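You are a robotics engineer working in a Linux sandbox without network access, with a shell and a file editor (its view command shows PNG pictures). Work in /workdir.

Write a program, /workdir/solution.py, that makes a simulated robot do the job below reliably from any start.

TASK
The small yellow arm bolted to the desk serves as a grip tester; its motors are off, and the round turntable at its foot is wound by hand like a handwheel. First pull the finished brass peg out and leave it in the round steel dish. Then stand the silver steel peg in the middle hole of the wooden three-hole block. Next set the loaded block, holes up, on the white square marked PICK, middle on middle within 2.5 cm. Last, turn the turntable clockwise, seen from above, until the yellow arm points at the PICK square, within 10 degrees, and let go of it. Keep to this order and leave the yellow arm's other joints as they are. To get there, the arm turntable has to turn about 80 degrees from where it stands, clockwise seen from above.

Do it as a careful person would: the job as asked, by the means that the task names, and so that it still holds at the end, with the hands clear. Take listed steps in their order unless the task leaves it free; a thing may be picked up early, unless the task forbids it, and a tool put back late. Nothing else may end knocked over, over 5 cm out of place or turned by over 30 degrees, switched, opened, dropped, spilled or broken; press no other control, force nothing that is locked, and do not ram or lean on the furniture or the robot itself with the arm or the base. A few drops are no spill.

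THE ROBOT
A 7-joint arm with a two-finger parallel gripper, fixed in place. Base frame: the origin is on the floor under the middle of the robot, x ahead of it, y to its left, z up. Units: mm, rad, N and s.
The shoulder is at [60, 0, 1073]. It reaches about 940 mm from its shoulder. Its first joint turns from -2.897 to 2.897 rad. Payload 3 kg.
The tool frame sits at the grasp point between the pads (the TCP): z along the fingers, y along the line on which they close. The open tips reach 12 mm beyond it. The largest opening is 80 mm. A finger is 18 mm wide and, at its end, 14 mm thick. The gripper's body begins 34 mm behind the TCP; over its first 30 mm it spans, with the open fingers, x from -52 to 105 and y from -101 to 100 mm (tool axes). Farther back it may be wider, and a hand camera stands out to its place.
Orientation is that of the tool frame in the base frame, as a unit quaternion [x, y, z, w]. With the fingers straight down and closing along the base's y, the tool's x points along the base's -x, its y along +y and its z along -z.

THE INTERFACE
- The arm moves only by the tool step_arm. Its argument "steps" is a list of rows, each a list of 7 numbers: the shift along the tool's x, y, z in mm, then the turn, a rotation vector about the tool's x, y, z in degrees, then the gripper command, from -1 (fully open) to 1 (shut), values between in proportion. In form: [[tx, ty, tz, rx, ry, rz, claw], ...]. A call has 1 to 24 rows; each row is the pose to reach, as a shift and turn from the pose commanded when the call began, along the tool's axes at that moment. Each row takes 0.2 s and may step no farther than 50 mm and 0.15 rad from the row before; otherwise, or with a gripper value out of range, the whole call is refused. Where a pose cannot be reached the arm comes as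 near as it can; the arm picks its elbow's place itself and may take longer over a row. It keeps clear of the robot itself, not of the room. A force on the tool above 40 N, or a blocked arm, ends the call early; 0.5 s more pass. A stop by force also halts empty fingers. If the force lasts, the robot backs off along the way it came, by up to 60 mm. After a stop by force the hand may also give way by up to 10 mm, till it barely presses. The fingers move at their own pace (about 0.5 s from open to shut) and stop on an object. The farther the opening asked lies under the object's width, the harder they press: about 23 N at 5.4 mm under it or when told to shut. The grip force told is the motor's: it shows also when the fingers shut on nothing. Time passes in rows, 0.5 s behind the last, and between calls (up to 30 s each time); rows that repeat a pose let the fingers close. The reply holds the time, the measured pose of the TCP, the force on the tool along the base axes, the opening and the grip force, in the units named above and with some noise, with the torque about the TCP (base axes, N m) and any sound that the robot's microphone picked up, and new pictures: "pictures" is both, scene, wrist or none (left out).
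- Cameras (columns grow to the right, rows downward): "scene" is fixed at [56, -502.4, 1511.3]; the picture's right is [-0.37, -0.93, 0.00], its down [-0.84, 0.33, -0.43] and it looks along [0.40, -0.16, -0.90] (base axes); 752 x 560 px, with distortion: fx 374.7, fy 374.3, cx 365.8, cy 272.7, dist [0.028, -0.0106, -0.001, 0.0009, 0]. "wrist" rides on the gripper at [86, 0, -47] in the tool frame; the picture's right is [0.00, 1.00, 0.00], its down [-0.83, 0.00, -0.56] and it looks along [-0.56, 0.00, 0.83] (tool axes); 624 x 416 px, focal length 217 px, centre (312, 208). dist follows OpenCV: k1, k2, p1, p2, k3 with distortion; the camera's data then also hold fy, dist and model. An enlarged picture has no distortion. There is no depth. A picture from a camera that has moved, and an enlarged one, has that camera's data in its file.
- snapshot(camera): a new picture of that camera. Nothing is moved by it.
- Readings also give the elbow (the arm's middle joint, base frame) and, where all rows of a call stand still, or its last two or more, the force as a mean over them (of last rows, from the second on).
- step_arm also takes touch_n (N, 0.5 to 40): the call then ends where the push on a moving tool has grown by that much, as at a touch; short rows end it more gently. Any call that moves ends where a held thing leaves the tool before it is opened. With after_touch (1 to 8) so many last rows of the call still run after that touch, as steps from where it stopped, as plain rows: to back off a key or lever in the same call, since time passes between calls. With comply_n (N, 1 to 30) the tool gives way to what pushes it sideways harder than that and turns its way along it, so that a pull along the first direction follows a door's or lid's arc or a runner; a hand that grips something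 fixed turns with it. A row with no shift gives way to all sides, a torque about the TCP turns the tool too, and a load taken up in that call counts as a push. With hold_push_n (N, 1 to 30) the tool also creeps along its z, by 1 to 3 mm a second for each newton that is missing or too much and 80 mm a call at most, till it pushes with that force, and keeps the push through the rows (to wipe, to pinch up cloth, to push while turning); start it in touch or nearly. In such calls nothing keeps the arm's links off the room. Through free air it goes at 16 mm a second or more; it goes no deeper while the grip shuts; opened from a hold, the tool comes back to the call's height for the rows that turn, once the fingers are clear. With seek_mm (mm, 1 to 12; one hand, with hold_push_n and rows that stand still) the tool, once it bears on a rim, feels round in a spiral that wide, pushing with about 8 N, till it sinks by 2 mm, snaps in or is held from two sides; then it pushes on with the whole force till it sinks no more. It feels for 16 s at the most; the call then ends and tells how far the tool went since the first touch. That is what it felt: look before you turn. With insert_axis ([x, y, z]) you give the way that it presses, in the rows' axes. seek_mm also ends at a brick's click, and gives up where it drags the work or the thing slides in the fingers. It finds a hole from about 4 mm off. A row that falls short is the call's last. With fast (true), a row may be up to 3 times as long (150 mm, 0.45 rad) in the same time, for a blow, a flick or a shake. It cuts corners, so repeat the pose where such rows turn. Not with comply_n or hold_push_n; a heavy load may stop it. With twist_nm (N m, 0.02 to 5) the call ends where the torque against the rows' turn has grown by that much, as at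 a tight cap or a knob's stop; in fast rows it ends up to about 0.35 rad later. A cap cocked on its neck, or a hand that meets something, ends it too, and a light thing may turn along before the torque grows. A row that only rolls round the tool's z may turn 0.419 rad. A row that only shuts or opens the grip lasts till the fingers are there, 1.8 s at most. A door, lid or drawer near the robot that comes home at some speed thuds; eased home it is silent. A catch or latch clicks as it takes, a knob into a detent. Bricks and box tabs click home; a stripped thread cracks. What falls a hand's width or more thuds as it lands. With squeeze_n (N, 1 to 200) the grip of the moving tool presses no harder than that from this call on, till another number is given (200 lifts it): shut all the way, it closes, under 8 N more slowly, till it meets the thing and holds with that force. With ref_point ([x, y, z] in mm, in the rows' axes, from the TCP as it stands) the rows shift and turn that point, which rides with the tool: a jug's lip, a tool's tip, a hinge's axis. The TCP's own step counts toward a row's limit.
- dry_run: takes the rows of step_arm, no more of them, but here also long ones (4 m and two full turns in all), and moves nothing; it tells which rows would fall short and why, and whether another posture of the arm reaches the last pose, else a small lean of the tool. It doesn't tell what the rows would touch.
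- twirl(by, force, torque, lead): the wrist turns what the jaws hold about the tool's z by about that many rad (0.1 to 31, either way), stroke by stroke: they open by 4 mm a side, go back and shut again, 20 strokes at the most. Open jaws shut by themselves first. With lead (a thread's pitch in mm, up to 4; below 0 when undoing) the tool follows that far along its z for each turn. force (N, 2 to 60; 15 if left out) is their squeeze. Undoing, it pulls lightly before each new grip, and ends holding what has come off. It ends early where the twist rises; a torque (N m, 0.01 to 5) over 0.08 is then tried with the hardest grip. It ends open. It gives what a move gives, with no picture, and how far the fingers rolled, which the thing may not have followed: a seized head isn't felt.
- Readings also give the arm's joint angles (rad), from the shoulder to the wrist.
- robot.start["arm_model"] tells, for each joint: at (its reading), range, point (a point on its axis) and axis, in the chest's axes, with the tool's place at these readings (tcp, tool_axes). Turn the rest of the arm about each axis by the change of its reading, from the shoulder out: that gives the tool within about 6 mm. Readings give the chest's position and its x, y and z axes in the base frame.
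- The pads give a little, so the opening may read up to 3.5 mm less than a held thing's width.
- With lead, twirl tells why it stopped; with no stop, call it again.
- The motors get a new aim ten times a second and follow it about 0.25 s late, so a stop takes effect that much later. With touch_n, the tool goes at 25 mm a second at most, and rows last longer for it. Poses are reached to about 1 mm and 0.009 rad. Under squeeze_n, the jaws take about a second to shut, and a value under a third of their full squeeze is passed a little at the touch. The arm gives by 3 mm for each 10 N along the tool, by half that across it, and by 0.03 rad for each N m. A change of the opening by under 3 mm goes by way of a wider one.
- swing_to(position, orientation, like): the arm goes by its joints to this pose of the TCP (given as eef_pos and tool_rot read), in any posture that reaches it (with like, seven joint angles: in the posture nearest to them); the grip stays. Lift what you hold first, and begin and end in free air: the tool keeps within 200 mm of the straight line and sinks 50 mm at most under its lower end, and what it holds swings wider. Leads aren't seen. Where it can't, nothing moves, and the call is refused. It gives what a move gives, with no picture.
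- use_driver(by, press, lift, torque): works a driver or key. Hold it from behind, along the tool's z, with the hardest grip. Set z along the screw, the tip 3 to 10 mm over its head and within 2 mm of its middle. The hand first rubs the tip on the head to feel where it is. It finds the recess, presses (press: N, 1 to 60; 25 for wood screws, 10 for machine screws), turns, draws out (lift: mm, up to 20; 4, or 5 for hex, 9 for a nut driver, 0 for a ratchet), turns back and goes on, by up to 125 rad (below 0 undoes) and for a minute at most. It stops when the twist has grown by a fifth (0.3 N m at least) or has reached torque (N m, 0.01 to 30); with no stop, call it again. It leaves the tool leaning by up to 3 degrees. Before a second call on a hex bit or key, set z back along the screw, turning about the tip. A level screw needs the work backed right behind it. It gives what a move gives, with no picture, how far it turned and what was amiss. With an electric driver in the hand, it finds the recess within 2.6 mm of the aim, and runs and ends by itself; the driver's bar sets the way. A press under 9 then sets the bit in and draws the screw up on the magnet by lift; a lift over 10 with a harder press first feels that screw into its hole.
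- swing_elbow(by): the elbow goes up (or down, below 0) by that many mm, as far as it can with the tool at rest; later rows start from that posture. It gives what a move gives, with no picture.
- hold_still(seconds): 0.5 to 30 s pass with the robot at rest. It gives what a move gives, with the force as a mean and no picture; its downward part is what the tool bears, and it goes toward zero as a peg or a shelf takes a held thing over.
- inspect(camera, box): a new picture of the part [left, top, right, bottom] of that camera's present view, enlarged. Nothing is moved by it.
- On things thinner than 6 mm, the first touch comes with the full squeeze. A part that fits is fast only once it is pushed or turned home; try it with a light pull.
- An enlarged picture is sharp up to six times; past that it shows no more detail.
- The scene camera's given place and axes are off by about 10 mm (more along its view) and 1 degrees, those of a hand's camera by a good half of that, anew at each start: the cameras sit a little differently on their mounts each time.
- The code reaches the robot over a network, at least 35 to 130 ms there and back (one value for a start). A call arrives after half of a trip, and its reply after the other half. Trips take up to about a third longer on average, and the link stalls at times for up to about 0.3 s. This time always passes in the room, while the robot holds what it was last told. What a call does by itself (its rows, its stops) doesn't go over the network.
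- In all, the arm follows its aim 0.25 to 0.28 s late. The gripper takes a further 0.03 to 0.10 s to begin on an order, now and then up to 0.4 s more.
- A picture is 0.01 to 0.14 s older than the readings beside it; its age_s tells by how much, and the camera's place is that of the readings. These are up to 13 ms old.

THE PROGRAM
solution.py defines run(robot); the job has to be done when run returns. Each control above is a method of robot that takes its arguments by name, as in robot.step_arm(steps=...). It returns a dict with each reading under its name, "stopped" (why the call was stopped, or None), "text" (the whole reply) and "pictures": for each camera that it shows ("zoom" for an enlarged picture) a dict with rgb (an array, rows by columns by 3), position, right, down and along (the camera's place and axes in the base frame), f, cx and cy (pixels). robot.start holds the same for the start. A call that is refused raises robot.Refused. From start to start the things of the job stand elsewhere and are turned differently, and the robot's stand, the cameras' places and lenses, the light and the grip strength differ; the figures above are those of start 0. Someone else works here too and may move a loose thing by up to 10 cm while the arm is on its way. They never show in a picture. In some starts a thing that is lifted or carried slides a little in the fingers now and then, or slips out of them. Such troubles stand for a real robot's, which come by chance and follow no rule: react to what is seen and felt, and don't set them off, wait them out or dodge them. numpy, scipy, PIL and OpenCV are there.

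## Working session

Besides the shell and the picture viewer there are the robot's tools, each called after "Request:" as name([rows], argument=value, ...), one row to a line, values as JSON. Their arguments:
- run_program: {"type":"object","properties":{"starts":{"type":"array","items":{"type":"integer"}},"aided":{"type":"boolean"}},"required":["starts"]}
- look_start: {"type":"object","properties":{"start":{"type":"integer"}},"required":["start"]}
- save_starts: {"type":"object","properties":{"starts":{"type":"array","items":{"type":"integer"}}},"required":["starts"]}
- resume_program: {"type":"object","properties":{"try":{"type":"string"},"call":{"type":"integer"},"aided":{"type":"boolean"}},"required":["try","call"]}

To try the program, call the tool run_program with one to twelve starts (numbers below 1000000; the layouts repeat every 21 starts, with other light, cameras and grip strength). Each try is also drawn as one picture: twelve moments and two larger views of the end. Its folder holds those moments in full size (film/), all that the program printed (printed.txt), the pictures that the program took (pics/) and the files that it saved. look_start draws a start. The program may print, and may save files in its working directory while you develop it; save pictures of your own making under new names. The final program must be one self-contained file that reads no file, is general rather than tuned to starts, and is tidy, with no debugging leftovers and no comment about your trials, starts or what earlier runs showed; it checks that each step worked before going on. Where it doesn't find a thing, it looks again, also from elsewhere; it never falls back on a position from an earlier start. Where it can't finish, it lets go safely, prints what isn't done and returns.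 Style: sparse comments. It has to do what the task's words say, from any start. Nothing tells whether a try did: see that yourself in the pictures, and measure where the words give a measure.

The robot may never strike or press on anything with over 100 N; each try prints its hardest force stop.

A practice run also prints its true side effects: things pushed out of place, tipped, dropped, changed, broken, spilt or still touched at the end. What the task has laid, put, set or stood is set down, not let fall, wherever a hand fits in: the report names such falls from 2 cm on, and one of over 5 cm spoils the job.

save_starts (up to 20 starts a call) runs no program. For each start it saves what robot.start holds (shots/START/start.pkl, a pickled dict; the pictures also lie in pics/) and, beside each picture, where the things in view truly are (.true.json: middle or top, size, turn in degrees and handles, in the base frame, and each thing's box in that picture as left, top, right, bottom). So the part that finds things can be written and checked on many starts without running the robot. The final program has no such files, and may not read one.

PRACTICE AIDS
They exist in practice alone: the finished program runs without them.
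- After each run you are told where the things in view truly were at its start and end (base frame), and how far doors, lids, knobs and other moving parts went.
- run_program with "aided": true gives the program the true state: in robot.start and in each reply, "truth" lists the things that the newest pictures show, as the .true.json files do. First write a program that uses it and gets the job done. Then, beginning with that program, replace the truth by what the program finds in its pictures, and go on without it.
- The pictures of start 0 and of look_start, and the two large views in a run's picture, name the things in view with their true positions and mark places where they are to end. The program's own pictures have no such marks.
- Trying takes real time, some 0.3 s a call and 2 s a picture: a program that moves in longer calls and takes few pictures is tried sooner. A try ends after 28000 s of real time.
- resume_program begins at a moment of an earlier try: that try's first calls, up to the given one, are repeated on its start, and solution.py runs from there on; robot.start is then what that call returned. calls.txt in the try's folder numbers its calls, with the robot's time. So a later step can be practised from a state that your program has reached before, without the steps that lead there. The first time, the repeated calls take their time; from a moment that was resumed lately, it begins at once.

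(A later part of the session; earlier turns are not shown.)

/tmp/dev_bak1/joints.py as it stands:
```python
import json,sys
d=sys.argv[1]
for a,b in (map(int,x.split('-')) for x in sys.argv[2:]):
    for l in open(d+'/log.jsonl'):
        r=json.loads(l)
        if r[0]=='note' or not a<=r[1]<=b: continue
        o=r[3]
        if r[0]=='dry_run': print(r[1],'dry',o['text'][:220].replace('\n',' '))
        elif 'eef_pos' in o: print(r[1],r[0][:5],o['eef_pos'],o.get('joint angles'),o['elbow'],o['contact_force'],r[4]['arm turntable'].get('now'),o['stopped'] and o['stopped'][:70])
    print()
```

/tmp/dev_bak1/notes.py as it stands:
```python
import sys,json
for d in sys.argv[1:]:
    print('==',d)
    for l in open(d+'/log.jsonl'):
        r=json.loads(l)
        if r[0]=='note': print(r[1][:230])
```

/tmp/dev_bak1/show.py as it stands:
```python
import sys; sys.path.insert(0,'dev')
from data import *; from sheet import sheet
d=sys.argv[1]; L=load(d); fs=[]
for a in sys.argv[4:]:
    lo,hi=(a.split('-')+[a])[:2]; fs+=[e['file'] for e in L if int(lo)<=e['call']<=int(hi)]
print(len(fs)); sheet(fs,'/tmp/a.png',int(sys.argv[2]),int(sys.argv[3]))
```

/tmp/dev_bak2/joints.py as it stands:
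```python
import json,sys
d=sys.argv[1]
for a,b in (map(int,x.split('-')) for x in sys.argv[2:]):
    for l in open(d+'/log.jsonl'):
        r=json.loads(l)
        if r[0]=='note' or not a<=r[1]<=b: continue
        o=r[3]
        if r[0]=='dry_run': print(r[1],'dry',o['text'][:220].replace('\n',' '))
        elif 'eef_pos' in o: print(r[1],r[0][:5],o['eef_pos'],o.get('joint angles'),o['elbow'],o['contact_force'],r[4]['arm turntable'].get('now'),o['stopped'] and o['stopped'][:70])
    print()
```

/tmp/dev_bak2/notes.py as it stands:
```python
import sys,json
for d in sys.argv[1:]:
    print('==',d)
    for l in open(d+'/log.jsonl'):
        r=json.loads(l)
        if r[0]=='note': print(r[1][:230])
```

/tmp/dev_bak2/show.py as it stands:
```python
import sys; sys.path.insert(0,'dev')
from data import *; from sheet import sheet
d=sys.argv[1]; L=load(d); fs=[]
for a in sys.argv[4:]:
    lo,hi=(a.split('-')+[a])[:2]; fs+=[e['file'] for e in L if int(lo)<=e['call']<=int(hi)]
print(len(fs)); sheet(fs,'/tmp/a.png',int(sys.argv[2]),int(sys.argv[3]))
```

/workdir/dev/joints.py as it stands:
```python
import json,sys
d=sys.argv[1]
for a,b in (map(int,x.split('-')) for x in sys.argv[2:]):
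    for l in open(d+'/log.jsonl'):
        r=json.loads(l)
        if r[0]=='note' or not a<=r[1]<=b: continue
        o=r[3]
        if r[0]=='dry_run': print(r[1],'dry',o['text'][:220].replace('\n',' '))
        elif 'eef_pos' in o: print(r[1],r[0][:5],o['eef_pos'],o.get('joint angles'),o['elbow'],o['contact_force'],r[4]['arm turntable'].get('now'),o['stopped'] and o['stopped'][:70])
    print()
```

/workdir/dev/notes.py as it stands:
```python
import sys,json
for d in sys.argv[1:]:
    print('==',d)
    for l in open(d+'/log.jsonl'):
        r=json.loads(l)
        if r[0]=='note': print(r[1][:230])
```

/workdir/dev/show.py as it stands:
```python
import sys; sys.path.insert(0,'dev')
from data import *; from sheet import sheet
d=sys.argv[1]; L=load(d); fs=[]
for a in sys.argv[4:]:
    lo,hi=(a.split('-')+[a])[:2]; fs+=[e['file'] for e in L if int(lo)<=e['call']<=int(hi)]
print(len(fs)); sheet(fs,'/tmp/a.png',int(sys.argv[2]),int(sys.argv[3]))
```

Request:
run_program(starts=[7,9,11,15,17,18,19,20], aided=true)

```text
start 7: the program ran to its end; ended at 492 s after 401 calls; force stops 1, the hardest at 40 N; side effects: none; picture: runs/016_start7/film.png
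truly, at the start (base frame, mm): brass peg middle [434.0, 368.0, 796.0], turned -90.0 degrees; steel parts dish middle [810.0, 308.0, 777.0], turned -87.0 degrees; steel peg middle [590.0, 360.0, 790.0], turned -90.0 degrees; peg hole b top [434.0, 318.0, 766.0], turned -90.0 degrees; peg block middle [434.0, 318.0, 773.0], turned -90.0 degrees; pick sticker top [720.0, 130.0, 760.0], turned -90.0 degrees; arm turntable middle [950.0, 130.0, 852.0], turned to 80.0 degrees (shut 0.0, open 90.0); emergency stop knob middle [690.0, 380.0, 836.0], slid to 0.0 (shut 0.0, open 7.0)
truly, at the end (base frame, mm): steel parts dish middle [810.0, 308.0, 777.0], turned -87.0 degrees; steel peg middle [721.0, 129.0, 796.0], turned -1.0 degrees; peg hole b top [721.0, 130.0, 766.0], turned -92.0 degrees; peg block middle [721.0, 130.0, 773.0], turned -92.0 degrees; pick sticker top [720.0, 130.0, 760.0], turned -90.0 degrees; arm turntable middle [950.0, 130.0, 852.0], turned to 80.0 degrees (shut 0.0, open 90.0); upper arm link middle [941.0, 80.0, 948.0], turned to 35.0 degrees (shut 0.0, open 85.0); left gripper jaw middle [886.0, -78.0, 924.0], slid to 0.0 (shut 0.0, open 21.0); forearm link middle [922.0, -29.0, 998.0], turned to 55.0 degrees (shut 0.0, open 120.0); right gripper jaw middle [939.0, -88.0, 924.0], slid to 0.0 (shut 0.0, open 21.0); arm wrist link middle [912.0, -83.0, 963.0], turned to 90.0 degrees (shut 0.0, open 90.0); sponge middle [1070.0, -90.0, 776.0]; bench scale middle [1000.0, 365.0, 769.0], turned -90.0 degrees; test cube middle [605.0, 30.0, 772.0], turned -99.0 degrees; test cube middle [613.0, -42.0, 772.0], turned -85.0 degrees; emergency stop knob middle [690.0, 380.0, 836.0], slid to 0.0 (shut 0.0, open 7.0)
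truly, parts that move: arm turntable turns from 0 (shut) to 90 (open) degrees: 80 at the start, 80 to 80 on the way, 80 at the end; emergency stop knob slides from 0 (shut) to 7 (open) mm: 0 at the start, 0 to 0 on the way, 0 at the end; forearm link turns from 0 (shut) to 120 (open) degrees: 55 at the start, 55 to 55 on the way, 55 at the end; upper arm link turns from 0 (shut) to 85 (open) degrees: 35 at the start, 35 to 35 on the way, 35 at the end; left gripper jaw slides from 0 (shut) to 21 (open) mm: 0 at the start, 0 to 0 on the way, 0 at the end; arm wrist link turns from 0 (shut) to 90 (open) degrees: 90 at the start, 90 to 90 on the way, 90 at the end; right gripper jaw slides from 0 (shut) to 21 (open) mm: 0 at the start, 0 to 0 on the way, 0 at the end; bench scale tare button slides from 0 (shut) to 2 (open) mm: -0 at the start, -0 to -0 on the way, -0 at the end
Looking again: scenario.
Looking again: a move was stopped: stopped in row 8: the held thing left the tool; the commanded pose is now the measured one.
Looking again: a move was stopped: stopped in row 7: the held thing left the tool; the commanded pose is now the measured one.
CRASH RuntimeError('dev call limit')

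start 9: the program ran to its end; ended at 318 s after 260 calls; force stops 0; side effects: none; picture: runs/016_start9/film.png
truly, at the start (base frame, mm): brass peg middle [615.0, 128.0, 796.0], turned -90.0 degrees; steel parts dish middle [787.0, 282.0, 777.0], turned 58.0 degrees; steel peg middle [590.0, 260.0, 790.0], turned -90.0 degrees; peg hole b top [615.0, 78.0, 766.0], turned -90.0 degrees; peg block middle [615.0, 78.0, 773.0], turned -90.0 degrees; pick sticker top [720.0, 30.0, 760.0], turned -90.0 degrees; arm turntable middle [950.0, 30.0, 852.0], turned to 80.0 degrees (shut 0.0, open 90.0); emergency stop knob middle [690.0, 280.0, 836.0], slid to 0.0 (shut 0.0, open 7.0)
truly, at the end (base frame, mm): brass peg middle [794.0, 274.0, 778.0], turned -120.0 degrees; steel parts dish middle [787.0, 282.0, 777.0], turned 58.0 degrees; steel peg middle [720.0, 29.0, 796.0], turned -2.0 degrees; peg hole b top [720.0, 30.0, 766.0], turned -91.0 degrees; peg block middle [720.0, 30.0, 773.0], turned -91.0 degrees; pick sticker top [720.0, 30.0, 760.0], turned -90.0 degrees; arm turntable middle [950.0, 30.0, 852.0], turned to 1.9 degrees (shut 0.0, open 90.0); arm wrist link middle [734.0, 23.0, 962.0], turned to 90.0 degrees (shut 0.0, open 90.0); forearm link middle [788.0, 25.0, 997.0], turned to 55.3 degrees (shut 0.0, open 120.0); right gripper jaw middle [735.0, -4.0, 922.0], slid to 0.0 (shut 0.0, open 21.0); left gripper jaw middle [733.0, 50.0, 922.0], slid to 0.0 (shut 0.0, open 21.0); upper arm link middle [899.0, 28.0, 948.0], turned to 35.2 degrees (shut 0.0, open 85.0); test cube middle [613.0, -142.0, 772.0], turned -85.0 degrees; test cube middle [605.0, -70.0, 772.0], turned -99.0 degrees; test cube middle [605.0, -214.0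, 772.0], turned -71.0 degrees; test cube middle [613.0, -286.0, 772.0], turned -57.0 degrees
truly, parts that move: arm turntable turns from 0 (shut) to 90 (open) degrees: 80 at the start, 1.9 to 80 on the way, 1.9 at the end; emergency stop knob slides from 0 (shut) to 7 (open) mm: 0 at the start, 0 to 0 on the way, 0 at the end; upper arm link turns from 0 (shut) to 85 (open) degrees: 35 at the start, 35 to 35.2 on the way, 35.2 at the end; left gripper jaw slides from 0 (shut) to 21 (open) mm: 0 at the start, 0 to 0 on the way, 0 at the end; arm wrist link turns from 0 (shut) to 90 (open) degrees: 90 at the start, 90 to 90 on the way, 90 at the end; forearm link turns from 0 (shut) to 120 (open) degrees: 55 at the start, 55 to 55.3 on the way, 55.3 at the end; bench scale tare button slides from 0 (shut) to 2 (open) mm: -0 at the start, -0 to -0 on the way, -0 at the end; right gripper jaw slides from 0 (shut) to 21 (open) mm: 0 at the start, 0 to 0 on the way, 0 at the end
Looking again: scenario.
Done.

start 11: the program ran to its end; ended at 288 s after 236 calls; force stops 0; side effects: none; picture: runs/016_start11/film.png
truly, at the start (base frame, mm): brass peg middle [498.0, 71.0, 796.0], turned -90.0 degrees; steel parts dish middle [746.0, 248.0, 777.0], turned -29.0 degrees; steel peg middle [540.0, 310.0, 790.0], turned -90.0 degrees; peg hole b top [498.0, 21.0, 766.0], turned -90.0 degrees; peg block middle [498.0, 21.0, 773.0], turned -90.0 degrees; pick sticker top [670.0, 80.0, 760.0], turned -90.0 degrees; arm turntable middle [900.0, 80.0, 852.0], turned to 80.0 degrees (shut 0.0, open 90.0); emergency stop knob middle [640.0, 330.0, 836.0], slid to 0.0 (shut 0.0, open 7.0)
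truly, at the end (base frame, mm): brass peg middle [743.0, 252.0, 778.0], turned 152.0 degrees; steel parts dish middle [746.0, 248.0, 777.0], turned -29.0 degrees; steel peg middle [671.0, 83.0, 796.0], turned -90.0 degrees; peg hole b top [670.0, 83.0, 766.0], turned -90.0 degrees; peg block middle [670.0, 83.0, 773.0], turned -90.0 degrees; pick sticker top [670.0, 80.0, 760.0], turned -90.0 degrees; arm turntable middle [900.0, 80.0, 852.0], turned to 1.9 degrees (shut 0.0, open 90.0); arm wrist link middle [684.0, 73.0, 962.0], turned to 90.0 degrees (shut 0.0, open 90.0); forearm link middle [738.0, 75.0, 997.0], turned to 55.3 degrees (shut 0.0, open 120.0); right gripper jaw middle [685.0, 46.0, 922.0], slid to 0.0 (shut 0.0, open 21.0); left gripper jaw middle [683.0, 100.0, 922.0], slid to 0.0 (shut 0.0, open 21.0); upper arm link middle [849.0, 78.0, 948.0], turned to 35.2 degrees (shut 0.0, open 85.0); test cube middle [563.0, -92.0, 772.0], turned -85.0 degrees; test cube middle [555.0, -20.0, 772.0], turned -99.0 degrees; test cube middle [555.0, -164.0, 772.0], turned -71.0 degrees; test cube middle [563.0, -236.0, 772.0], turned -57.0 degrees
truly, parts that move: arm turntable turns from 0 (shut) to 90 (open) degrees: 80 at the start, 1.9 to 80 on the way, 1.9 at the end; emergency stop knob slides from 0 (shut) to 7 (open) mm: 0 at the start, 0 to 0.1 on the way, 0.1 at the end; forearm link turns from 0 (shut) to 120 (open) degrees: 55 at the start, 55 to 55.3 on the way, 55.3 at the end; upper arm link turns from 0 (shut) to 85 (open) degrees: 35 at the start, 35 to 35.2 on the way, 35.2 at the end; left gripper jaw slides from 0 (shut) to 21 (open) mm: 0 at the start, 0 to 0 on the way, 0 at the end; arm wrist link turns from 0 (shut) to 90 (open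) degrees: 90 at the start, 90 to 90 on the way, 90 at the end; bench scale tare button slides from 0 (shut) to 2 (open) mm: -0 at the start, -0 to -0 on the way, -0 at the end; right gripper jaw slides from 0 (shut) to 21 (open) mm: 0 at the start, 0 to 0 on the way, 0 at the end
Looking again: scenario.
Done.

start 15: the program ran to its end; ended at 203 s after 171 calls; force stops 0; side effects: none; picture: runs/016_start15/film.png
truly, at the start (base frame, mm): brass peg middle [401.0, 247.0, 796.0], turned -90.0 degrees; steel parts dish middle [808.0, 325.0, 777.0], turned -90.0 degrees; steel peg middle [590.0, 310.0, 790.0], turned -90.0 degrees; peg hole b top [401.0, 197.0, 766.0], turned -90.0 degrees; peg block middle [401.0, 197.0, 773.0], turned -90.0 degrees; pick sticker top [720.0, 80.0, 760.0], turned -90.0 degrees; arm turntable middle [950.0, 80.0, 852.0], turned to 80.0 degrees (shut 0.0, open 90.0); test cube middle [605.0, -164.0, 772.0], turned -71.0 degrees; test cube middle [613.0, -236.0, 772.0], turned -57.0 degrees; test cube middle [613.0, -92.0, 772.0], turned -85.0 degrees; test cube middle [605.0, -20.0, 772.0], turned -99.0 degrees; cross screwdriver middle [625.0, -380.0, 775.0], turned -86.0 degrees
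truly, at the end (base frame, mm): brass peg middle [812.0, 319.0, 778.0], turned 111.0 degrees; steel parts dish middle [808.0, 325.0, 777.0], turned -90.0 degrees; steel peg middle [721.0, 81.0, 796.0], turned -90.0 degrees; peg hole b top [721.0, 80.0, 766.0], turned -90.0 degrees; peg block middle [721.0, 80.0, 773.0], turned -90.0 degrees; pick sticker top [720.0, 80.0, 760.0], turned -90.0 degrees; arm turntable middle [950.0, 80.0, 852.0], turned to 3.2 degrees (shut 0.0, open 90.0); forearm link middle [788.0, 71.0, 997.0], turned to 55.3 degrees (shut 0.0, open 120.0); arm wrist link middle [734.0, 68.0, 962.0], turned to 90.0 degrees (shut 0.0, open 90.0); right gripper jaw middle [736.0, 41.0, 922.0], slid to 0.0 (shut 0.0, open 21.0); upper arm link middle [899.0, 77.0, 948.0], turned to 35.2 degrees (shut 0.0, open 85.0); left gripper jaw middle [733.0, 95.0, 922.0], slid to 0.0 (shut 0.0, open 21.0); test cube middle [613.0, -92.0, 772.0], turned -85.0 degrees; test cube middle [605.0, -20.0, 772.0], turned -99.0 degrees; test cube middle [605.0, -164.0, 772.0], turned -71.0 degrees; test cube middle [613.0, -236.0, 772.0], turned -57.0 degrees
truly, parts that move: arm turntable turns from 0 (shut) to 90 (open) degrees: 80 at the start, 3.2 to 80 on the way, 3.2 at the end; forearm link turns from 0 (shut) to 120 (open) degrees: 55 at the start, 55 to 55.3 on the way, 55.3 at the end; upper arm link turns from 0 (shut) to 85 (open) degrees: 35 at the start, 35 to 35.2 on the way, 35.2 at the end; emergency stop knob slides from 0 (shut) to 7 (open) mm: 0 at the start, 0 to 0 on the way, 0 at the end; left gripper jaw slides from 0 (shut) to 21 (open) mm: 0 at the start, 0 to 0 on the way, 0 at the end; arm wrist link turns from 0 (shut) to 90 (open) degrees: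 90 at the start, 90 to 90 on the way, 90 at the end; bench scale tare button slides from 0 (shut) to 2 (open) mm: -0 at the start, -0 to -0 on the way, -0 at the end; right gripper jaw slides from 0 (shut) to 21 (open) mm: 0 at the start, 0 to 0 on the way, 0 at the end
Done.

start 17: the program ran to its end; ended at 210 s after 180 calls; force stops 0; side effects: none; picture: runs/016_start17/film.png
truly, at the start (base frame, mm): brass peg middle [404.0, 382.0, 796.0], turned -90.0 degrees; steel parts dish middle [789.0, 309.0, 777.0], turned 135.0 degrees; steel peg middle [590.0, 360.0, 790.0], turned -90.0 degrees; peg hole b top [404.0, 332.0, 766.0], turned -90.0 degrees; peg block middle [404.0, 332.0, 773.0], turned -90.0 degrees; pick sticker top [720.0, 130.0, 760.0], turned -90.0 degrees; arm turntable middle [950.0, 130.0, 852.0], turned to 80.0 degrees (shut 0.0, open 90.0); test cube middle [613.0, -42.0, 772.0], turned -85.0 degrees; test cube middle [605.0, 30.0, 772.0], turned -99.0 degrees; test cube middle [605.0, -114.0, 772.0], turned -71.0 degrees; test cube middle [613.0, -186.0, 772.0], turned -57.0 degrees
truly, at the end (base frame, mm): brass peg middle [787.0, 310.0, 778.0], turned -165.0 degrees; steel parts dish middle [789.0, 309.0, 777.0], turned 135.0 degrees; steel peg middle [720.0, 131.0, 796.0], turned -89.0 degrees; peg hole b top [720.0, 130.0, 766.0], turned -90.0 degrees; peg block middle [720.0, 130.0, 773.0], turned -90.0 degrees; pick sticker top [720.0, 130.0, 760.0], turned -90.0 degrees; arm turntable middle [950.0, 130.0, 852.0], turned to 2.4 degrees (shut 0.0, open 90.0); forearm link middle [788.0, 123.0, 997.0], turned to 55.3 degrees (shut 0.0, open 120.0); arm wrist link middle [734.0, 121.0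, 962.0], turned to 90.0 degrees (shut 0.0, open 90.0); right gripper jaw middle [736.0, 94.0, 922.0], slid to 0.0 (shut 0.0, open 21.0); upper arm link middle [899.0, 128.0, 948.0], turned to 35.2 degrees (shut 0.0, open 85.0); left gripper jaw middle [733.0, 148.0, 922.0], slid to 0.0 (shut 0.0, open 21.0); test cube middle [605.0, 30.0, 772.0], turned -99.0 degrees; test cube middle [613.0, -42.0, 772.0], turned -85.0 degrees; test cube middle [605.0, -114.0, 772.0], turned -71.0 degrees; test cube middle [613.0, -186.0, 772.0], turned -57.0 degrees
truly, parts that move: arm turntable turns from 0 (shut) to 90 (open) degrees: 80 at the start, 2.4 to 80 on the way, 2.4 at the end; left gripper jaw slides from 0 (shut) to 21 (open) mm: 0 at the start, 0 to 0 on the way, 0 at the end; forearm link turns from 0 (shut) to 120 (open) degrees: 55 at the start, 55 to 55.3 on the way, 55.3 at the end; arm wrist link turns from 0 (shut) to 90 (open) degrees: 90 at the start, 90 to 90 on the way, 90 at the end; upper arm link turns from 0 (shut) to 85 (open) degrees: 35 at the start, 35 to 35.2 on the way, 35.2 at the end; emergency stop knob slides from 0 (shut) to 7 (open) mm: 0 at the start, 0 to 0 on the way, 0 at the end; right gripper jaw slides from 0 (shut) to 21 (open) mm: 0 at the start, 0 to 0 on the way, 0 at the end; bench scale tare button slides from 0 (shut) to 2 (open) mm: -0 at the start, -0 to -0 on the way, -0 at the end
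Done.

start 18: the program ran to its end; ended at 210 s after 174 calls; force stops 0; side effects: none; picture: runs/016_start18/film.png
truly, at the start (base frame, mm): brass peg middle [523.0, 176.0, 796.0], turned -90.0 degrees; steel parts dish middle [745.0, 261.0, 777.0], turned 84.0 degrees; steel peg middle [540.0, 310.0, 790.0], turned -90.0 degrees; peg hole b top [523.0, 126.0, 766.0], turned -90.0 degrees; peg block middle [523.0, 126.0, 773.0], turned -90.0 degrees; pick sticker top [670.0, 80.0, 760.0], turned -90.0 degrees; arm turntable middle [900.0, 80.0, 852.0], turned to 80.0 degrees (shut 0.0, open 90.0); emergency stop knob middle [640.0, 330.0, 836.0], slid to 0.0 (shut 0.0, open 7.0)
truly, at the end (base frame, mm): brass peg middle [752.0, 260.0, 778.0], turned -90.0 degrees; steel parts dish middle [745.0, 261.0, 777.0], turned 84.0 degrees; steel peg middle [670.0, 81.0, 796.0], turned -90.0 degrees; peg hole b top [670.0, 81.0, 766.0], turned -90.0 degrees; peg block middle [670.0, 81.0, 773.0], turned -90.0 degrees; pick sticker top [670.0, 80.0, 760.0], turned -90.0 degrees; arm turntable middle [900.0, 80.0, 852.0], turned to 1.5 degrees (shut 0.0, open 90.0); forearm link middle [738.0, 76.0, 997.0], turned to 55.3 degrees (shut 0.0, open 120.0); arm wrist link middle [684.0, 74.0, 962.0], turned to 90.0 degrees (shut 0.0, open 90.0); right gripper jaw middle [685.0, 48.0, 922.0], slid to 0.0 (shut 0.0, open 21.0); upper arm link middle [849.0, 79.0, 948.0], turned to 35.2 degrees (shut 0.0, open 85.0); left gripper jaw middle [684.0, 101.0, 922.0], slid to 0.0 (shut 0.0, open 21.0); test cube middle [563.0, -92.0, 772.0], turned -85.0 degrees; test cube middle [555.0, -20.0, 772.0], turned -99.0 degrees; test cube middle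 [555.0, -164.0, 772.0], turned -71.0 degrees; test cube middle [563.0, -236.0, 772.0], turned -57.0 degrees
truly, parts that move: arm turntable turns from 0 (shut) to 90 (open) degrees: 80 at the start, 1.5 to 80 on the way, 1.5 at the end; emergency stop knob slides from 0 (shut) to 7 (open) mm: 0 at the start, 0 to 0 on the way, 0 at the end; forearm link turns from 0 (shut) to 120 (open) degrees: 55 at the start, 55 to 55.3 on the way, 55.3 at the end; upper arm link turns from 0 (shut) to 85 (open) degrees: 35 at the start, 35 to 35.2 on the way, 35.2 at the end; left gripper jaw slides from 0 (shut) to 21 (open) mm: 0 at the start, 0 to 0 on the way, 0 at the end; arm wrist link turns from 0 (shut) to 90 (open) degrees: 90 at the start, 90 to 90 on the way, 90 at the end; bench scale tare button slides from 0 (shut) to 2 (open) mm: -0 at the start, -0 to -0 on the way, -0 at the end; right gripper jaw slides from 0 (shut) to 21 (open) mm: 0 at the start, 0 to 0 on the way, 0 at the end
Done.

start 19: the program ran to its end; ended at 201 s after 171 calls; force stops 0; side effects: none; picture: runs/016_start19/film.png
truly, at the start (base frame, mm): brass peg middle [369.0, 73.0, 796.0], turned -90.0 degrees; steel parts dish middle [745.0, 227.0, 777.0], turned 70.0 degrees; steel peg middle [540.0, 260.0, 790.0], turned -90.0 degrees; peg hole b top [369.0, 23.0, 766.0], turned -90.0 degrees; peg block middle [369.0, 23.0, 773.0], turned -90.0 degrees; pick sticker top [670.0, 30.0, 760.0], turned -90.0 degrees; arm turntable middle [900.0, 30.0, 852.0], turned to 80.0 degrees (shut 0.0, open 90.0); emergency stop knob middle [640.0, 280.0, 836.0], slid to 0.0 (shut 0.0, open 7.0); test cube middle [555.0, -70.0, 772.0], turned -99.0 degrees
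truly, at the end (base frame, mm): brass peg middle [753.0, 226.0, 778.0], turned -90.0 degrees; steel parts dish middle [745.0, 227.0, 777.0], turned 70.0 degrees; steel peg middle [670.0, 30.0, 796.0], turned -90.0 degrees; peg hole b top [670.0, 30.0, 766.0], turned -90.0 degrees; peg block middle [670.0, 30.0, 773.0], turned -90.0 degrees; pick sticker top [670.0, 30.0, 760.0], turned -90.0 degrees; arm turntable middle [900.0, 30.0, 852.0], turned to 3.0 degrees (shut 0.0, open 90.0); forearm link middle [738.0, 21.0, 997.0], turned to 55.3 degrees (shut 0.0, open 120.0); arm wrist link middle [684.0, 19.0, 962.0], turned to 90.0 degrees (shut 0.0, open 90.0); right gripper jaw middle [686.0, -8.0, 922.0], slid to 0.0 (shut 0.0, open 21.0); upper arm link middle [849.0, 27.0, 948.0], turned to 35.2 degrees (shut 0.0, open 85.0); left gripper jaw middle [683.0, 45.0, 922.0], slid to 0.0 (shut 0.0, open 21.0); test cube middle [563.0, -142.0, 772.0], turned -85.0 degrees; test cube middle [555.0, -70.0, 772.0], turned -99.0 degrees; test cube middle [555.0, -214.0, 772.0], turned -71.0 degrees; test cube middle [563.0, -286.0, 772.0], turned -57.0 degrees
truly, parts that move: arm turntable turns from 0 (shut) to 90 (open) degrees: 80 at the start, 3 to 80 on the way, 3 at the end; emergency stop knob slides from 0 (shut) to 7 (open) mm: 0 at the start, 0 to 0 on the way, 0 at the end; forearm link turns from 0 (shut) to 120 (open) degrees: 55 at the start, 55 to 55.3 on the way, 55.3 at the end; upper arm link turns from 0 (shut) to 85 (open) degrees: 35 at the start, 35 to 35.2 on the way, 35.2 at the end; left gripper jaw slides from 0 (shut) to 21 (open) mm: 0 at the start, 0 to 0 on the way, 0 at the end; arm wrist link turns from 0 (shut) to 90 (open) degrees: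 90 at the start, 90 to 90 on the way, 90 at the end; bench scale tare button slides from 0 (shut) to 2 (open) mm: -0 at the start, -0 to -0 on the way, -0 at the end; right gripper jaw slides from 0 (shut) to 21 (open) mm: 0 at the start, 0 to 0 on the way, 0 at the end
Done.

start 20: the program ran to its end; ended at 197 s after 169 calls; force stops 0; side effects: none; picture: runs/016_start20/film.png
truly, at the start (base frame, mm): brass peg middle [606.0, 305.0, 796.0], turned -90.0 degrees; steel parts dish middle [812.0, 318.0, 777.0], turned 89.0 degrees; steel peg middle [590.0, 360.0, 790.0], turned -90.0 degrees; peg hole b top [606.0, 255.0, 766.0], turned -90.0 degrees; peg block middle [606.0, 255.0, 773.0], turned -90.0 degrees; pick sticker top [720.0, 130.0, 760.0], turned -90.0 degrees; arm turntable middle [950.0, 130.0, 852.0], turned to 80.0 degrees (shut 0.0, open 90.0)
truly, at the end (base frame, mm): brass peg middle [818.0, 314.0, 778.0], turned -56.0 degrees; steel parts dish middle [812.0, 318.0, 777.0], turned 89.0 degrees; steel peg middle [720.0, 130.0, 796.0], turned -89.0 degrees; peg hole b top [719.0, 129.0, 766.0], turned -89.0 degrees; peg block middle [719.0, 129.0, 773.0], turned -89.0 degrees; pick sticker top [720.0, 130.0, 760.0], turned -90.0 degrees; arm turntable middle [950.0, 130.0, 852.0], turned to 2.6 degrees (shut 0.0, open 90.0); forearm link middle [788.0, 123.0, 997.0], turned to 55.3 degrees (shut 0.0, open 120.0); arm wrist link middle [734.0, 120.0, 962.0], turned to 90.0 degrees (shut 0.0, open 90.0); right gripper jaw middle [736.0, 93.0, 922.0], slid to 0.0 (shut 0.0, open 21.0); upper arm link middle [899.0, 127.0, 948.0], turned to 35.2 degrees (shut 0.0, open 85.0); left gripper jaw middle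 [733.0, 147.0, 922.0], slid to 0.0 (shut 0.0, open 21.0); test cube middle [605.0, 30.0, 772.0], turned -99.0 degrees; test cube middle [613.0, -42.0, 772.0], turned -85.0 degrees; test cube middle [605.0, -114.0, 772.0], turned -71.0 degrees; test cube middle [613.0, -186.0, 772.0], turned -57.0 degrees
truly, parts that move: arm turntable turns from 0 (shut) to 90 (open) degrees: 80 at the start, 2.6 to 80 on the way, 2.6 at the end; forearm link turns from 0 (shut) to 120 (open) degrees: 55 at the start, 55 to 55.3 on the way, 55.3 at the end; upper arm link turns from 0 (shut) to 85 (open) degrees: 35 at the start, 35 to 35.2 on the way, 35.2 at the end; left gripper jaw slides from 0 (shut) to 21 (open) mm: 0 at the start, 0 to 0 on the way, 0 at the end; emergency stop knob slides from 0 (shut) to 7 (open) mm: 0 at the start, 0 to 0 on the way, 0 at the end; arm wrist link turns from 0 (shut) to 90 (open) degrees: 90 at the start, 90 to 90 on the way, 90 at the end; bench scale tare button slides from 0 (shut) to 2 (open) mm: -0 at the start, -0 to -0 on the way, -0 at the end; right gripper jaw slides from 0 (shut) to 21 (open) mm: 0 at the start, 0 to 0 on the way, 0 at the end
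Done.
```

```bash
cd /workdir; python3 dev/notes.py runs/016_start7 | grep -v '^\[[0-9]*\]      \(foot\|stop\|dish\|block\)' | cut -c1-200 | awk 'NR>8' | head -190
```

```text
[31]      steel  err [ 2.4 -0.2  0. ] yaw 0.0 sc 0.77 [0.77, 0.55, 0.54, 0.52]
[31] >> move_brass
[36]   measure brass True  err [-0.4  0.1  0. ] yaw -0.2 sc 0.95 col 0.89 shown 1.00
[37]   choose 0.7s cost 0 of 18 [433.6 368.1 816. ] head -0 tilt 36 32
[41]   measure brass True  err [-1.  -0.2  0. ] yaw -1.3 sc 0.99 col 0.95 shown 1.00
[45]   feel False [ -0.   -0.  -33.7] went [ -0.2  -0.1 -34. ] z 815.7
[49]   in_hand 0.97 [-0.9  0.2  0.4] [-0.1  0.  -0. ]
[49]   held [11.1  0.  16.4] tilt 0.1 true [10.6 -0.2 16.8] 0
[50]   choose 1.4s cost 5 of 19 [811.9 288.3 799.7] head -90 tilt 28
[53]   in_hand 0.98 [-1.4 -0.   0.8] [-0. -0. -0.]
[53]   held [11.1  0.  16.4] tilt 64.3 true [ 9.6  0.1 17. ] 64
[55]   measure dish True  err [0.  0.7] yaw 0.0 sc 0.86 col 0.67 shown 0.48
[57]   feel True [ -0.   -0.  -20.8] went [-0.1 -0.5 -9.6] z 800.9
[60]   choose 0.4s cost 24 of 4 [772.4 305.3 898.2] head -0 tilt 6
[64]   measure brass True lying err [-0.3 -0.1  0. ] yaw -89.7 sc 0.99 col 0.66 shown 1.00
[64] >> move_steel
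[69]   measure steel True  err [-0.2  0.2  0. ] yaw -0.3 sc 0.99 col 1.00 shown 1.00
[70]   choose 0.6s cost 0 of 12 [589.8 360.2 797. ] head -0 tilt 0 32
[74]   measure steel True  err [-0.8 -0.   0. ] yaw -1.6 sc 0.96 col 0.95 shown 1.00
[76]   feel False [ -0.   -0.  -34.3] went [  0.4   1.  -34.2] z 797.1
[80]   in_hand 0.92 [-0.4  0.1  0.1] [-0.  0. -0.]
[80]   held [-0.2 -0.   6.9] tilt 0.0 true [-0.2 -0.3  6.9] 0
[81]   choose 1.0s cost 0 of 4 [383.6 337.9 798.6] head -0 tilt 24
[83]   feel False [ -0.  -0. -30.] went [  0.3  -0.1 -30.9] z 797.3
[87] SCENARIO ('steel', 'block', 42, 0) {'name': 'steel peg', 'centre': [390.0, 339.0, 782.0], 'size': [14.0, 14.0, 60.0], 'yaw': -91.0, 'tilt': 58, 'foot_top_z': [760.0, 803.0]}
[87] !! move_steel Retry('scenario')
[87] >> free_hand
[89] >> survey
[102]   heading agreement 0.46
[102] stock 6.7s clutter 2080 theta 81.76 80.0 pick [-0.1 -0.2  0. ] mount [ 2.4  1.  -5.1]
[102]      brass lying err [-0.3 -0.1  0. ] yaw -89.7 sc 0.99 [0.61, 0.5, 0.46, 0.46]
[102]      steel lying err [ 454.9 -531.7  -15. ] yaw 1.0 sc 0.51 [0.51, 0.48, 0.48, 0.46]
[102] >> move_steel
[102] >> look_about steel
[129]   measure steel True leaning 58/58 err [ 0.3  0.4 -1.8] yaw 90.3 sc 0.92 col 0.99 shown 1.00
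[129] >> drag steel
[131]   choose 1.0s cost 9 of 100 [379.2 332.5 800.2] head 89 tilt 0 [-39.  -22.5   0. ]
[133]   feel True [ -0.  -0. -33.] went [  0.3   0.6 -22. ] z 803.6
[139]   GLANCE moved steel [352.2 316.9 767. ] -> [392.2 346.9 767. ] lying err [  2.2   7.9 -15. ] yaw -74.0 sc 0.91
[140]   measure steel True leaning 59/58 err [ 0.9  0.6 -2.1] yaw 90.7 sc 0.98 col 1.00 shown 1.00
[140] >> drag steel
[142]   choose 1.2s cost 18 of 100 [408.  339.6 810.1] head 90 tilt 0 [-39.  -22.5   0. ]
[144] MOVED steel peg [390.0, 339.0, 782.0] -> [386.0, 339.0, 781.0] -91.0 61
[144]   feel True [ -0.  -0. -33.] went [  0.   -0.4 -21.1] z 813.5
[145] MOVED steel peg [386.0, 339.0, 781.0] -> [376.0, 338.0, 767.0] -91.0 90
[150]   GLANCE moved steel [352.3 317.2 767. ] -> [374.8 337.2 767. ] lying err [-1.2 -0.8  0. ] yaw -89.0 sc 1.00
[151]   measure steel True lying err [-0.1 -0.2  0. ] yaw 89.8 sc 0.94 col 1.00 shown 1.00
[152]   choose 0.8s cost 20 of 20 [355.9 338.2 775. ] head 179 tilt 0 32
[156]   measure steel True leaning 82/90 err [-5.  -0.2 -1.4] yaw 90.1 sc 0.95 col 0.73 shown 1.00
[158]   feel False [ -0.   -0.  -33.9] went [ -0.4   0.1 -34.1] z 773.4
[162]   in_hand 0.82 [ 6.  0. -2.] [ 0.  -6.9  0. ]
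[162]   held [25.9  0.   6.3] tilt 88.7 true [25.7 -0.7  6.9] 90
[162] >> set_down
[163]   choose 9.6s cost 10 of 100 [524.6 338.3 773.9] head 179 tilt 1
[164] STOPPED stopped in row 8: the held thing left the tool; the commanded pose is now the measured one [2.5, -1.8, -1.2]
[164] !! set_down Retry('a move was stopped: stopped in row 8: the held thing left the tool; the commanded pose is now the measured one')
[164] >> free_hand
[166] >> survey
[181]   heading agreement 0.52
[181] stock 5.8s clutter 1799 theta 81.26 80.0 pick [-0.1 -0.2  0. ] mount [ 2.4  1.  -5.1]
[181]      brass lying err [-0.3 -0.1  0. ] yaw -89.7 sc 0.99 [0.65, 0.49, 0.43, 0.35]
[181]      steel lying err [1.9 1.8 0. ] yaw 86.0 sc 0.74 [0.74, 0.59, 0.51, 0.48]
[181] >> unwind
[183] >> move_steel
[183] >> look_about steel
[204]   measure steel True lying err [0.1 0.2 0. ] yaw 89.7 sc 0.98 col 1.00 shown 1.00
[204] >> stand_steel_up
[205]   choose 0.7s cost 0 of 24 [300.2 362.  775.5] head 4 tilt 18 32
[206] MOVED steel peg [318.0, 363.0, 767.0] -> [368.0, 428.0, 767.0] 91.0 90
[209]   measure steel False lying err [-50.2 -64.8   0. ] yaw -86.6 sc 0.04 col 0.00 shown 1.00
[213]   GLANCE moved steel [318.1 363.2 767. ] -> [368.1 428.2 767. ] lying err [0.1 0.2 0. ] yaw 89.0 sc 0.87
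[214]   measure steel True lying err [-0.4 -0.4  0. ] yaw -87.3 sc 0.95 col 1.00 shown 1.00
[215]   choose 0.9s cost 0 of 24 [349.7 426.4 775.5] head 4 tilt 18 32
[219]   measure steel True lying err [-0.6  0.   0. ] yaw -87.3 sc 0.99 col 1.00 shown 1.00
[221]   feel False [ -0.   -0.  -34.1] went [  0.   -0.4 -33.9] z 775.7
[225]   in_hand 0.91 [-0.1 -0.   0. ] [-0. -0.  0.]
[225]   held [-14.5   0.   13.9] tilt 90.0 true [-14.7  -0.2  14.1] 90
[225] >> set_down
[226]   choose 2.3s cost 28 of 87 [557.6 248.1 808.1] head -26 tilt 72
[229]   in_hand 0.81 [ 0.1 -0.5 14.1] [-0.  23.8  0. ]
[229]   held [-14.4  -0.5  28. ] tilt 23.7 true [-14.9  -0.1  14. ] 180
[231]   choose 2.9s cost 4 of 109 [568.3 243.6 819.4] head -26 tilt 48
[234]   in_hand 0.88 [-2.6  0.1  2.4] [ 0. -0.  0.]
[234]   held [-17.1  -0.4  30.4] tilt 0.1 true [-15.   -0.5  14.2] 156
[237]   feel True [ -0.  -0. -20.] went [  0.6   0.  -18.3] z 811.1
[239] >> move_steel
[243]   GLANCE moved steel [558.1 248.7 790. ] -> [548.1 253.7 767. ] lying err [-0.9  0.7  0. ] yaw 49.0 sc 0.90
[244]   measure steel True lying err [0. 0. 0.] yaw 53.9 sc 1.00 col 1.00 shown 1.00
[244] >> stand_steel_up
[256]   choose 18.2s cost 34 of 24 [532.7 260.6 775.5] head -25 tilt 12 32
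[260]   measure steel True lying err [-0.6 -0.3  0. ] yaw 53.8 sc 0.98 col 1.00 shown 1.00
[262]   feel False [ -0.   -0.  -34.1] went [  0.    0.4 -33.9] z 775.7
[266]   in_hand 0.91 [-0.5 -0.5 -0.2] [-0.  0. -0.]
[266]   held [-16.   -0.   11.8] tilt 89.9 true [-16.6  -0.7  12. ] 90
[266] >> set_down
[267]   choose 1.7s cost 37 of 80 [564.7 257.1 808.2] head -25 tilt 78
[270]   in_hand 0.79 [-3.   0.   0.9] [ 0.1 -0.   0. ]
[270]   held [-19.1   0.   12.8] tilt 0.3 true [-16.3   0.5  11.5] 180
[273]   feel True [ -0.   -0.  -19.4] went [ 0.3 -0.4 -8.7] z 808.9
[275] >> move_steel
[280]   measure steel True  err [-0.3  0.2  0. ] yaw -0.2 sc 1.00 col 1.00 shown 1.00
[281]   choose 0.6s cost 0 of 12 [557.7 261.2 797. ] head -25 tilt 0 32
[285]   measure steel True  err [-0.5 -0.   0. ] yaw -1.1 sc 1.00 col 1.00 shown 1.00
[287]   feel False [ -0.   -0.  -33.6] went [ -0.1  -0.1 -33.1] z 797.5
[291]   in_hand 0.95 [-0.5 -0.3  0.2] [-0.1 -0.  -0. ]
[291]   held [-0.1 -0.   7.3] tilt 0.0 true [-0.7 -0.5  7. ] 180
[292]   choose 0.6s cost 35 of 3 [435.8 317.8 823.3] head -0 tilt 0
[295]   in_hand 0.97 [-0.8 -0.1  0.8] [-0. -0. -0.]
[295]   held [-0.1 -0.   7.3] tilt 0.4 true [-0.3 -0.1  7.2] 180
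[297]   measure block True  err [-0.6 -0.5] yaw 0.1 sc 0.79 col 0.82 shown 0.83
[300]   in_hand 0.83 [-0.4 -0.1  0.5] [-0. -0. -0.]
[300]   held [-0.1 -0.   7.3] tilt 0.2 true [-0.   0.3  6.9] 180
[300]   foot shift [-0. -0. -0.]
[300]   measure block True  err [-0.5 -0.5] yaw 0.3 sc 0.81 col 0.65 shown 0.44
[305]   feel False [ -0.   -0.  -12.7] went [  0.2   0.3 -13.2] z 813.8
[306]   feel True [ -0.   -0.  -16.5] went [ -0.2   0.2 -10.6] z 803.2
[313]   measure steel True  err [-0.5 -0.2  0. ] yaw -0.0 sc 1.00 col 1.00 shown 1.00
[313] >> move_block
[318]   measure block True  err [-0.6 -0.1] yaw 0.1 sc 0.88 col 0.43 shown 0.44
[319]   choose 0.7s cost 22 of 15 [436.  361.9 777. ] head 89 tilt 0 72
[323]   measure block True  err [-0.6 -0.7] yaw 0.2 sc 0.92 col 0.48 shown 0.44
[327]   feel False [ -0.   -0.  -26.3] went [  0.   -0.3 -27. ] z 776.3
[331]   in_hand 0.98 [-0.   0.3  0.8] [-0. -0.  0.]
[331]   held [44. -0.  4.] tilt 0.3 true [43.1 -0.2  3.8] 0
[332]   choose 1.2s cost 0 of 20 [720.5 173.8 776.9] head 89 tilt 0
[333] STOPPED stopped in row 7: the held thing left the tool; the commanded pose is now the measured one [1.4, -2.4, -0.8]
[333] !! move_block Retry('a move was stopped: stopped in row 7: the held thing left the tool; the commanded pose is now the measured one')
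[333] >> free_hand
[335] >> survey
[347]   heading agreement 0.47
[347] stock 4.5s clutter 2040 theta 81.76 80.0 pick [-0.1 -0.2  0. ] mount [ 2.4  1.  -5.1]
[347]      brass lying err [-0.3 -0.1  0. ] yaw -89.7 sc 0.99 [0.62, 0.48, 0.42, 0.41]
[347]      steel  err [-2.5 -2.2  0. ] yaw 3.0 sc 1.00 [0.81, 0.55, 0.55, 0.55]
[347] >> move_block
[347] >> look_about block
[369]   measure block True  err [-0.2 -0.3] yaw -0.3 sc 0.91 col 0.64 shown 0.44
[370]   choose 0.8s cost 22 of 15 [439.6 363.7 777. ] head 88 tilt 0 72
[375]   measure block True  err [-0.6 -0.4] yaw -0.3 sc 0.96 col 0.46 shown 0.44
[377]   feel False [ -0.   -0.  -25.3] went [ -1.5   0.9 -24.2] z 778.1
[378] STOPPED stopped in row 1: the force on the tool passed its limit at 40 N (the readings are from after the stop); the commanded pose is now the measured one [1.0, -0.3, 0.8]
[381]   in_hand 0.98 [ 0.  -0.1  0.9] [-0.  0. -0.]
[381]   held [44.3 -0.   5.3] tilt 0.1 true [44.3 -0.2  5.4] 0
[382]   choose 1.5s cost 0 of 21 [721.8 174.  778.4] head 87 tilt 0
[385]   in_hand 0.96 [ 0.  -0.3  1.2] [-0.  0. -0.]
[385]   held [44.3 -0.   5.3] tilt 0.1 true [43.9 -0.2  5.8] 0
[388]   feel True [ -0.   -0.  -20.1] went [ 0.3  0.1 -9.8] z 778.7
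[395]   measure block True  err [-0.5 -0.2] yaw -0.4 sc 0.91 col 0.49 shown 0.44
[396]   measure steel True  err [-0.  -0.3  0. ] yaw -0.7 sc 0.97 col 0.99 shown 1.00
[396] >> wind
[400]   feel False [ 32.6  -4.  -11.2] went [ 33.3  -4.3 -11.9] z 845.3
[401] !! wind RuntimeError('dev call limit')
[401]  File "solution.py", line 1629, in run
    try: _run(SPY)
         ~~~~^^^^^
  File "solution.py", line 1526, in run
    job.do()
    ~~~~~~^^
  File "solution.py", line 1516, in do
    step()
    ~~~~^^
  File "solution.py"
[401] END [909.9  85.9 845.9] 80.0
```

```bash
cd /workdir; python3 dev/show.py runs/016_start7 3 620 156 225 229 234 266 270; python3 dev/joints.py runs/016_start7 369-381 244-256
```

```text
6
370 dry every row is in reach
371 step_ [440.3, 364.0, 918.0] [-0.326, 0.354, 1.091, 2.279, -0.471, 0.747, -0.436] [220.5, 24.1, 1355.5] [-0.2, 0.3, 0.9] 80.0 None
372 step_ [440.8, 364.3, 838.5] [-0.126, 0.527, 0.846, 2.264, -0.696, 0.627, -0.291] [270.0, 35.4, 1318.8] [-0.2, 0.4, 0.7] 80.0 None
373 step_ [440.9, 364.1, 838.5] [-0.126, 0.527, 0.846, 2.264, -0.696, 0.627, -0.291] [271.3, 33.7, 1319.8] [0.3, -0.6, 0.9] 80.0 None
376 step_ [439.7, 363.3, 802.3] [-0.047, 0.6, 0.747, 2.244, -0.787, 0.574, -0.23] [292.0, 43.3, 1296.4] [-0.3, -0.4, -0.9] 80.0 None
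377 step_ [438.2, 364.2, 778.1] [0.003, 0.653, 0.686, 2.225, -0.843, 0.541, -0.19] [301.8, 53.3, 1282.4] [0.1, 0.5, -0.2] 80.0 None
378 step_ [438.3, 363.9, 778.4] [0.003, 0.649, 0.684, 2.227, -0.846, 0.536, -0.178] [301.3, 55.1, 1285.5] [1.0, -0.3, 0.8] 80.0 stopped in row 1: the force on the tool passed its limit at 40 N (the 
379 step_ [438.8, 364.1, 800.7] [-0.04, 0.602, 0.74, 2.244, -0.785, 0.569, -0.223] [291.0, 46.0, 1298.9] [0.0, 1.1, -1.9] 80.0 None
380 step_ [438.7, 364.3, 800.5] [-0.038, 0.602, 0.74, 2.244, -0.785, 0.569, -0.222] [293.5, 47.1, 1298.6] [0.5, 0.6, -3.1] 80.0 None

245 dry would fall short: row 6, 7, 8 (row 6: joint 7 at its end (1 is at the shoulder); short by 1.0 mm and 1.134 rad; another posture of the arm reaches the last pose)
246 dry would fall short: row 6, 7, 8 (row 6: joint 7 at its end (1 is at the shoulder); short by 0.0 mm and 1.152 rad; another posture of the arm reaches the last pose)
247 dry would fall short: row 6, 7, 8 (row 6: joint 7 at its end (1 is at the shoulder); short by 1.0 mm and 1.152 rad; another posture of the arm reaches the last pose)
248 dry would fall short: row 6, 7, 8 (row 6: joint 7 at its end (1 is at the shoulder); short by 1.0 mm and 1.134 rad; another posture of the arm reaches the last pose)
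249 dry would fall short: row 6, 7, 8 (row 6: joint 7 at its end (1 is at the shoulder); short by 1.0 mm and 1.152 rad; another posture of the arm reaches the last pose)
250 dry would fall short: row 6, 7, 8 (row 6: joint 7 at its end (1 is at the shoulder); short by 0.0 mm and 1.152 rad; another posture of the arm reaches the last pose)
251 dry would fall short: row 6, 7, 8 (row 6: joint 7 at its end (1 is at the shoulder); short by 1.0 mm and 1.152 rad; another posture of the arm reaches the last pose)
252 dry would fall short: row 6, 7, 8 (row 6: joint 7 at its end (1 is at the shoulder); short by 1.0 mm and 1.152 rad; another posture of the arm reaches the last pose)
253 dry would fall short: row 6, 7, 8 (row 6: joint 7 at its end (1 is at the shoulder); short by 2.0 mm and 1.134 rad; another posture of the arm reaches the last pose)
254 dry would fall short: row 6, 7, 8 (row 6: joint 2, 7 at its end (1 is at the shoulder); short by 1.0 mm and 1.134 rad; another posture of the arm reaches the last pose)
255 dry would fall short: row 6, 7, 8 (row 6: joint 7 at its end (1 is at the shoulder); short by 2.0 mm and 1.134 rad; another posture of the arm reaches the last pose)
256 dry every row is in reach
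```

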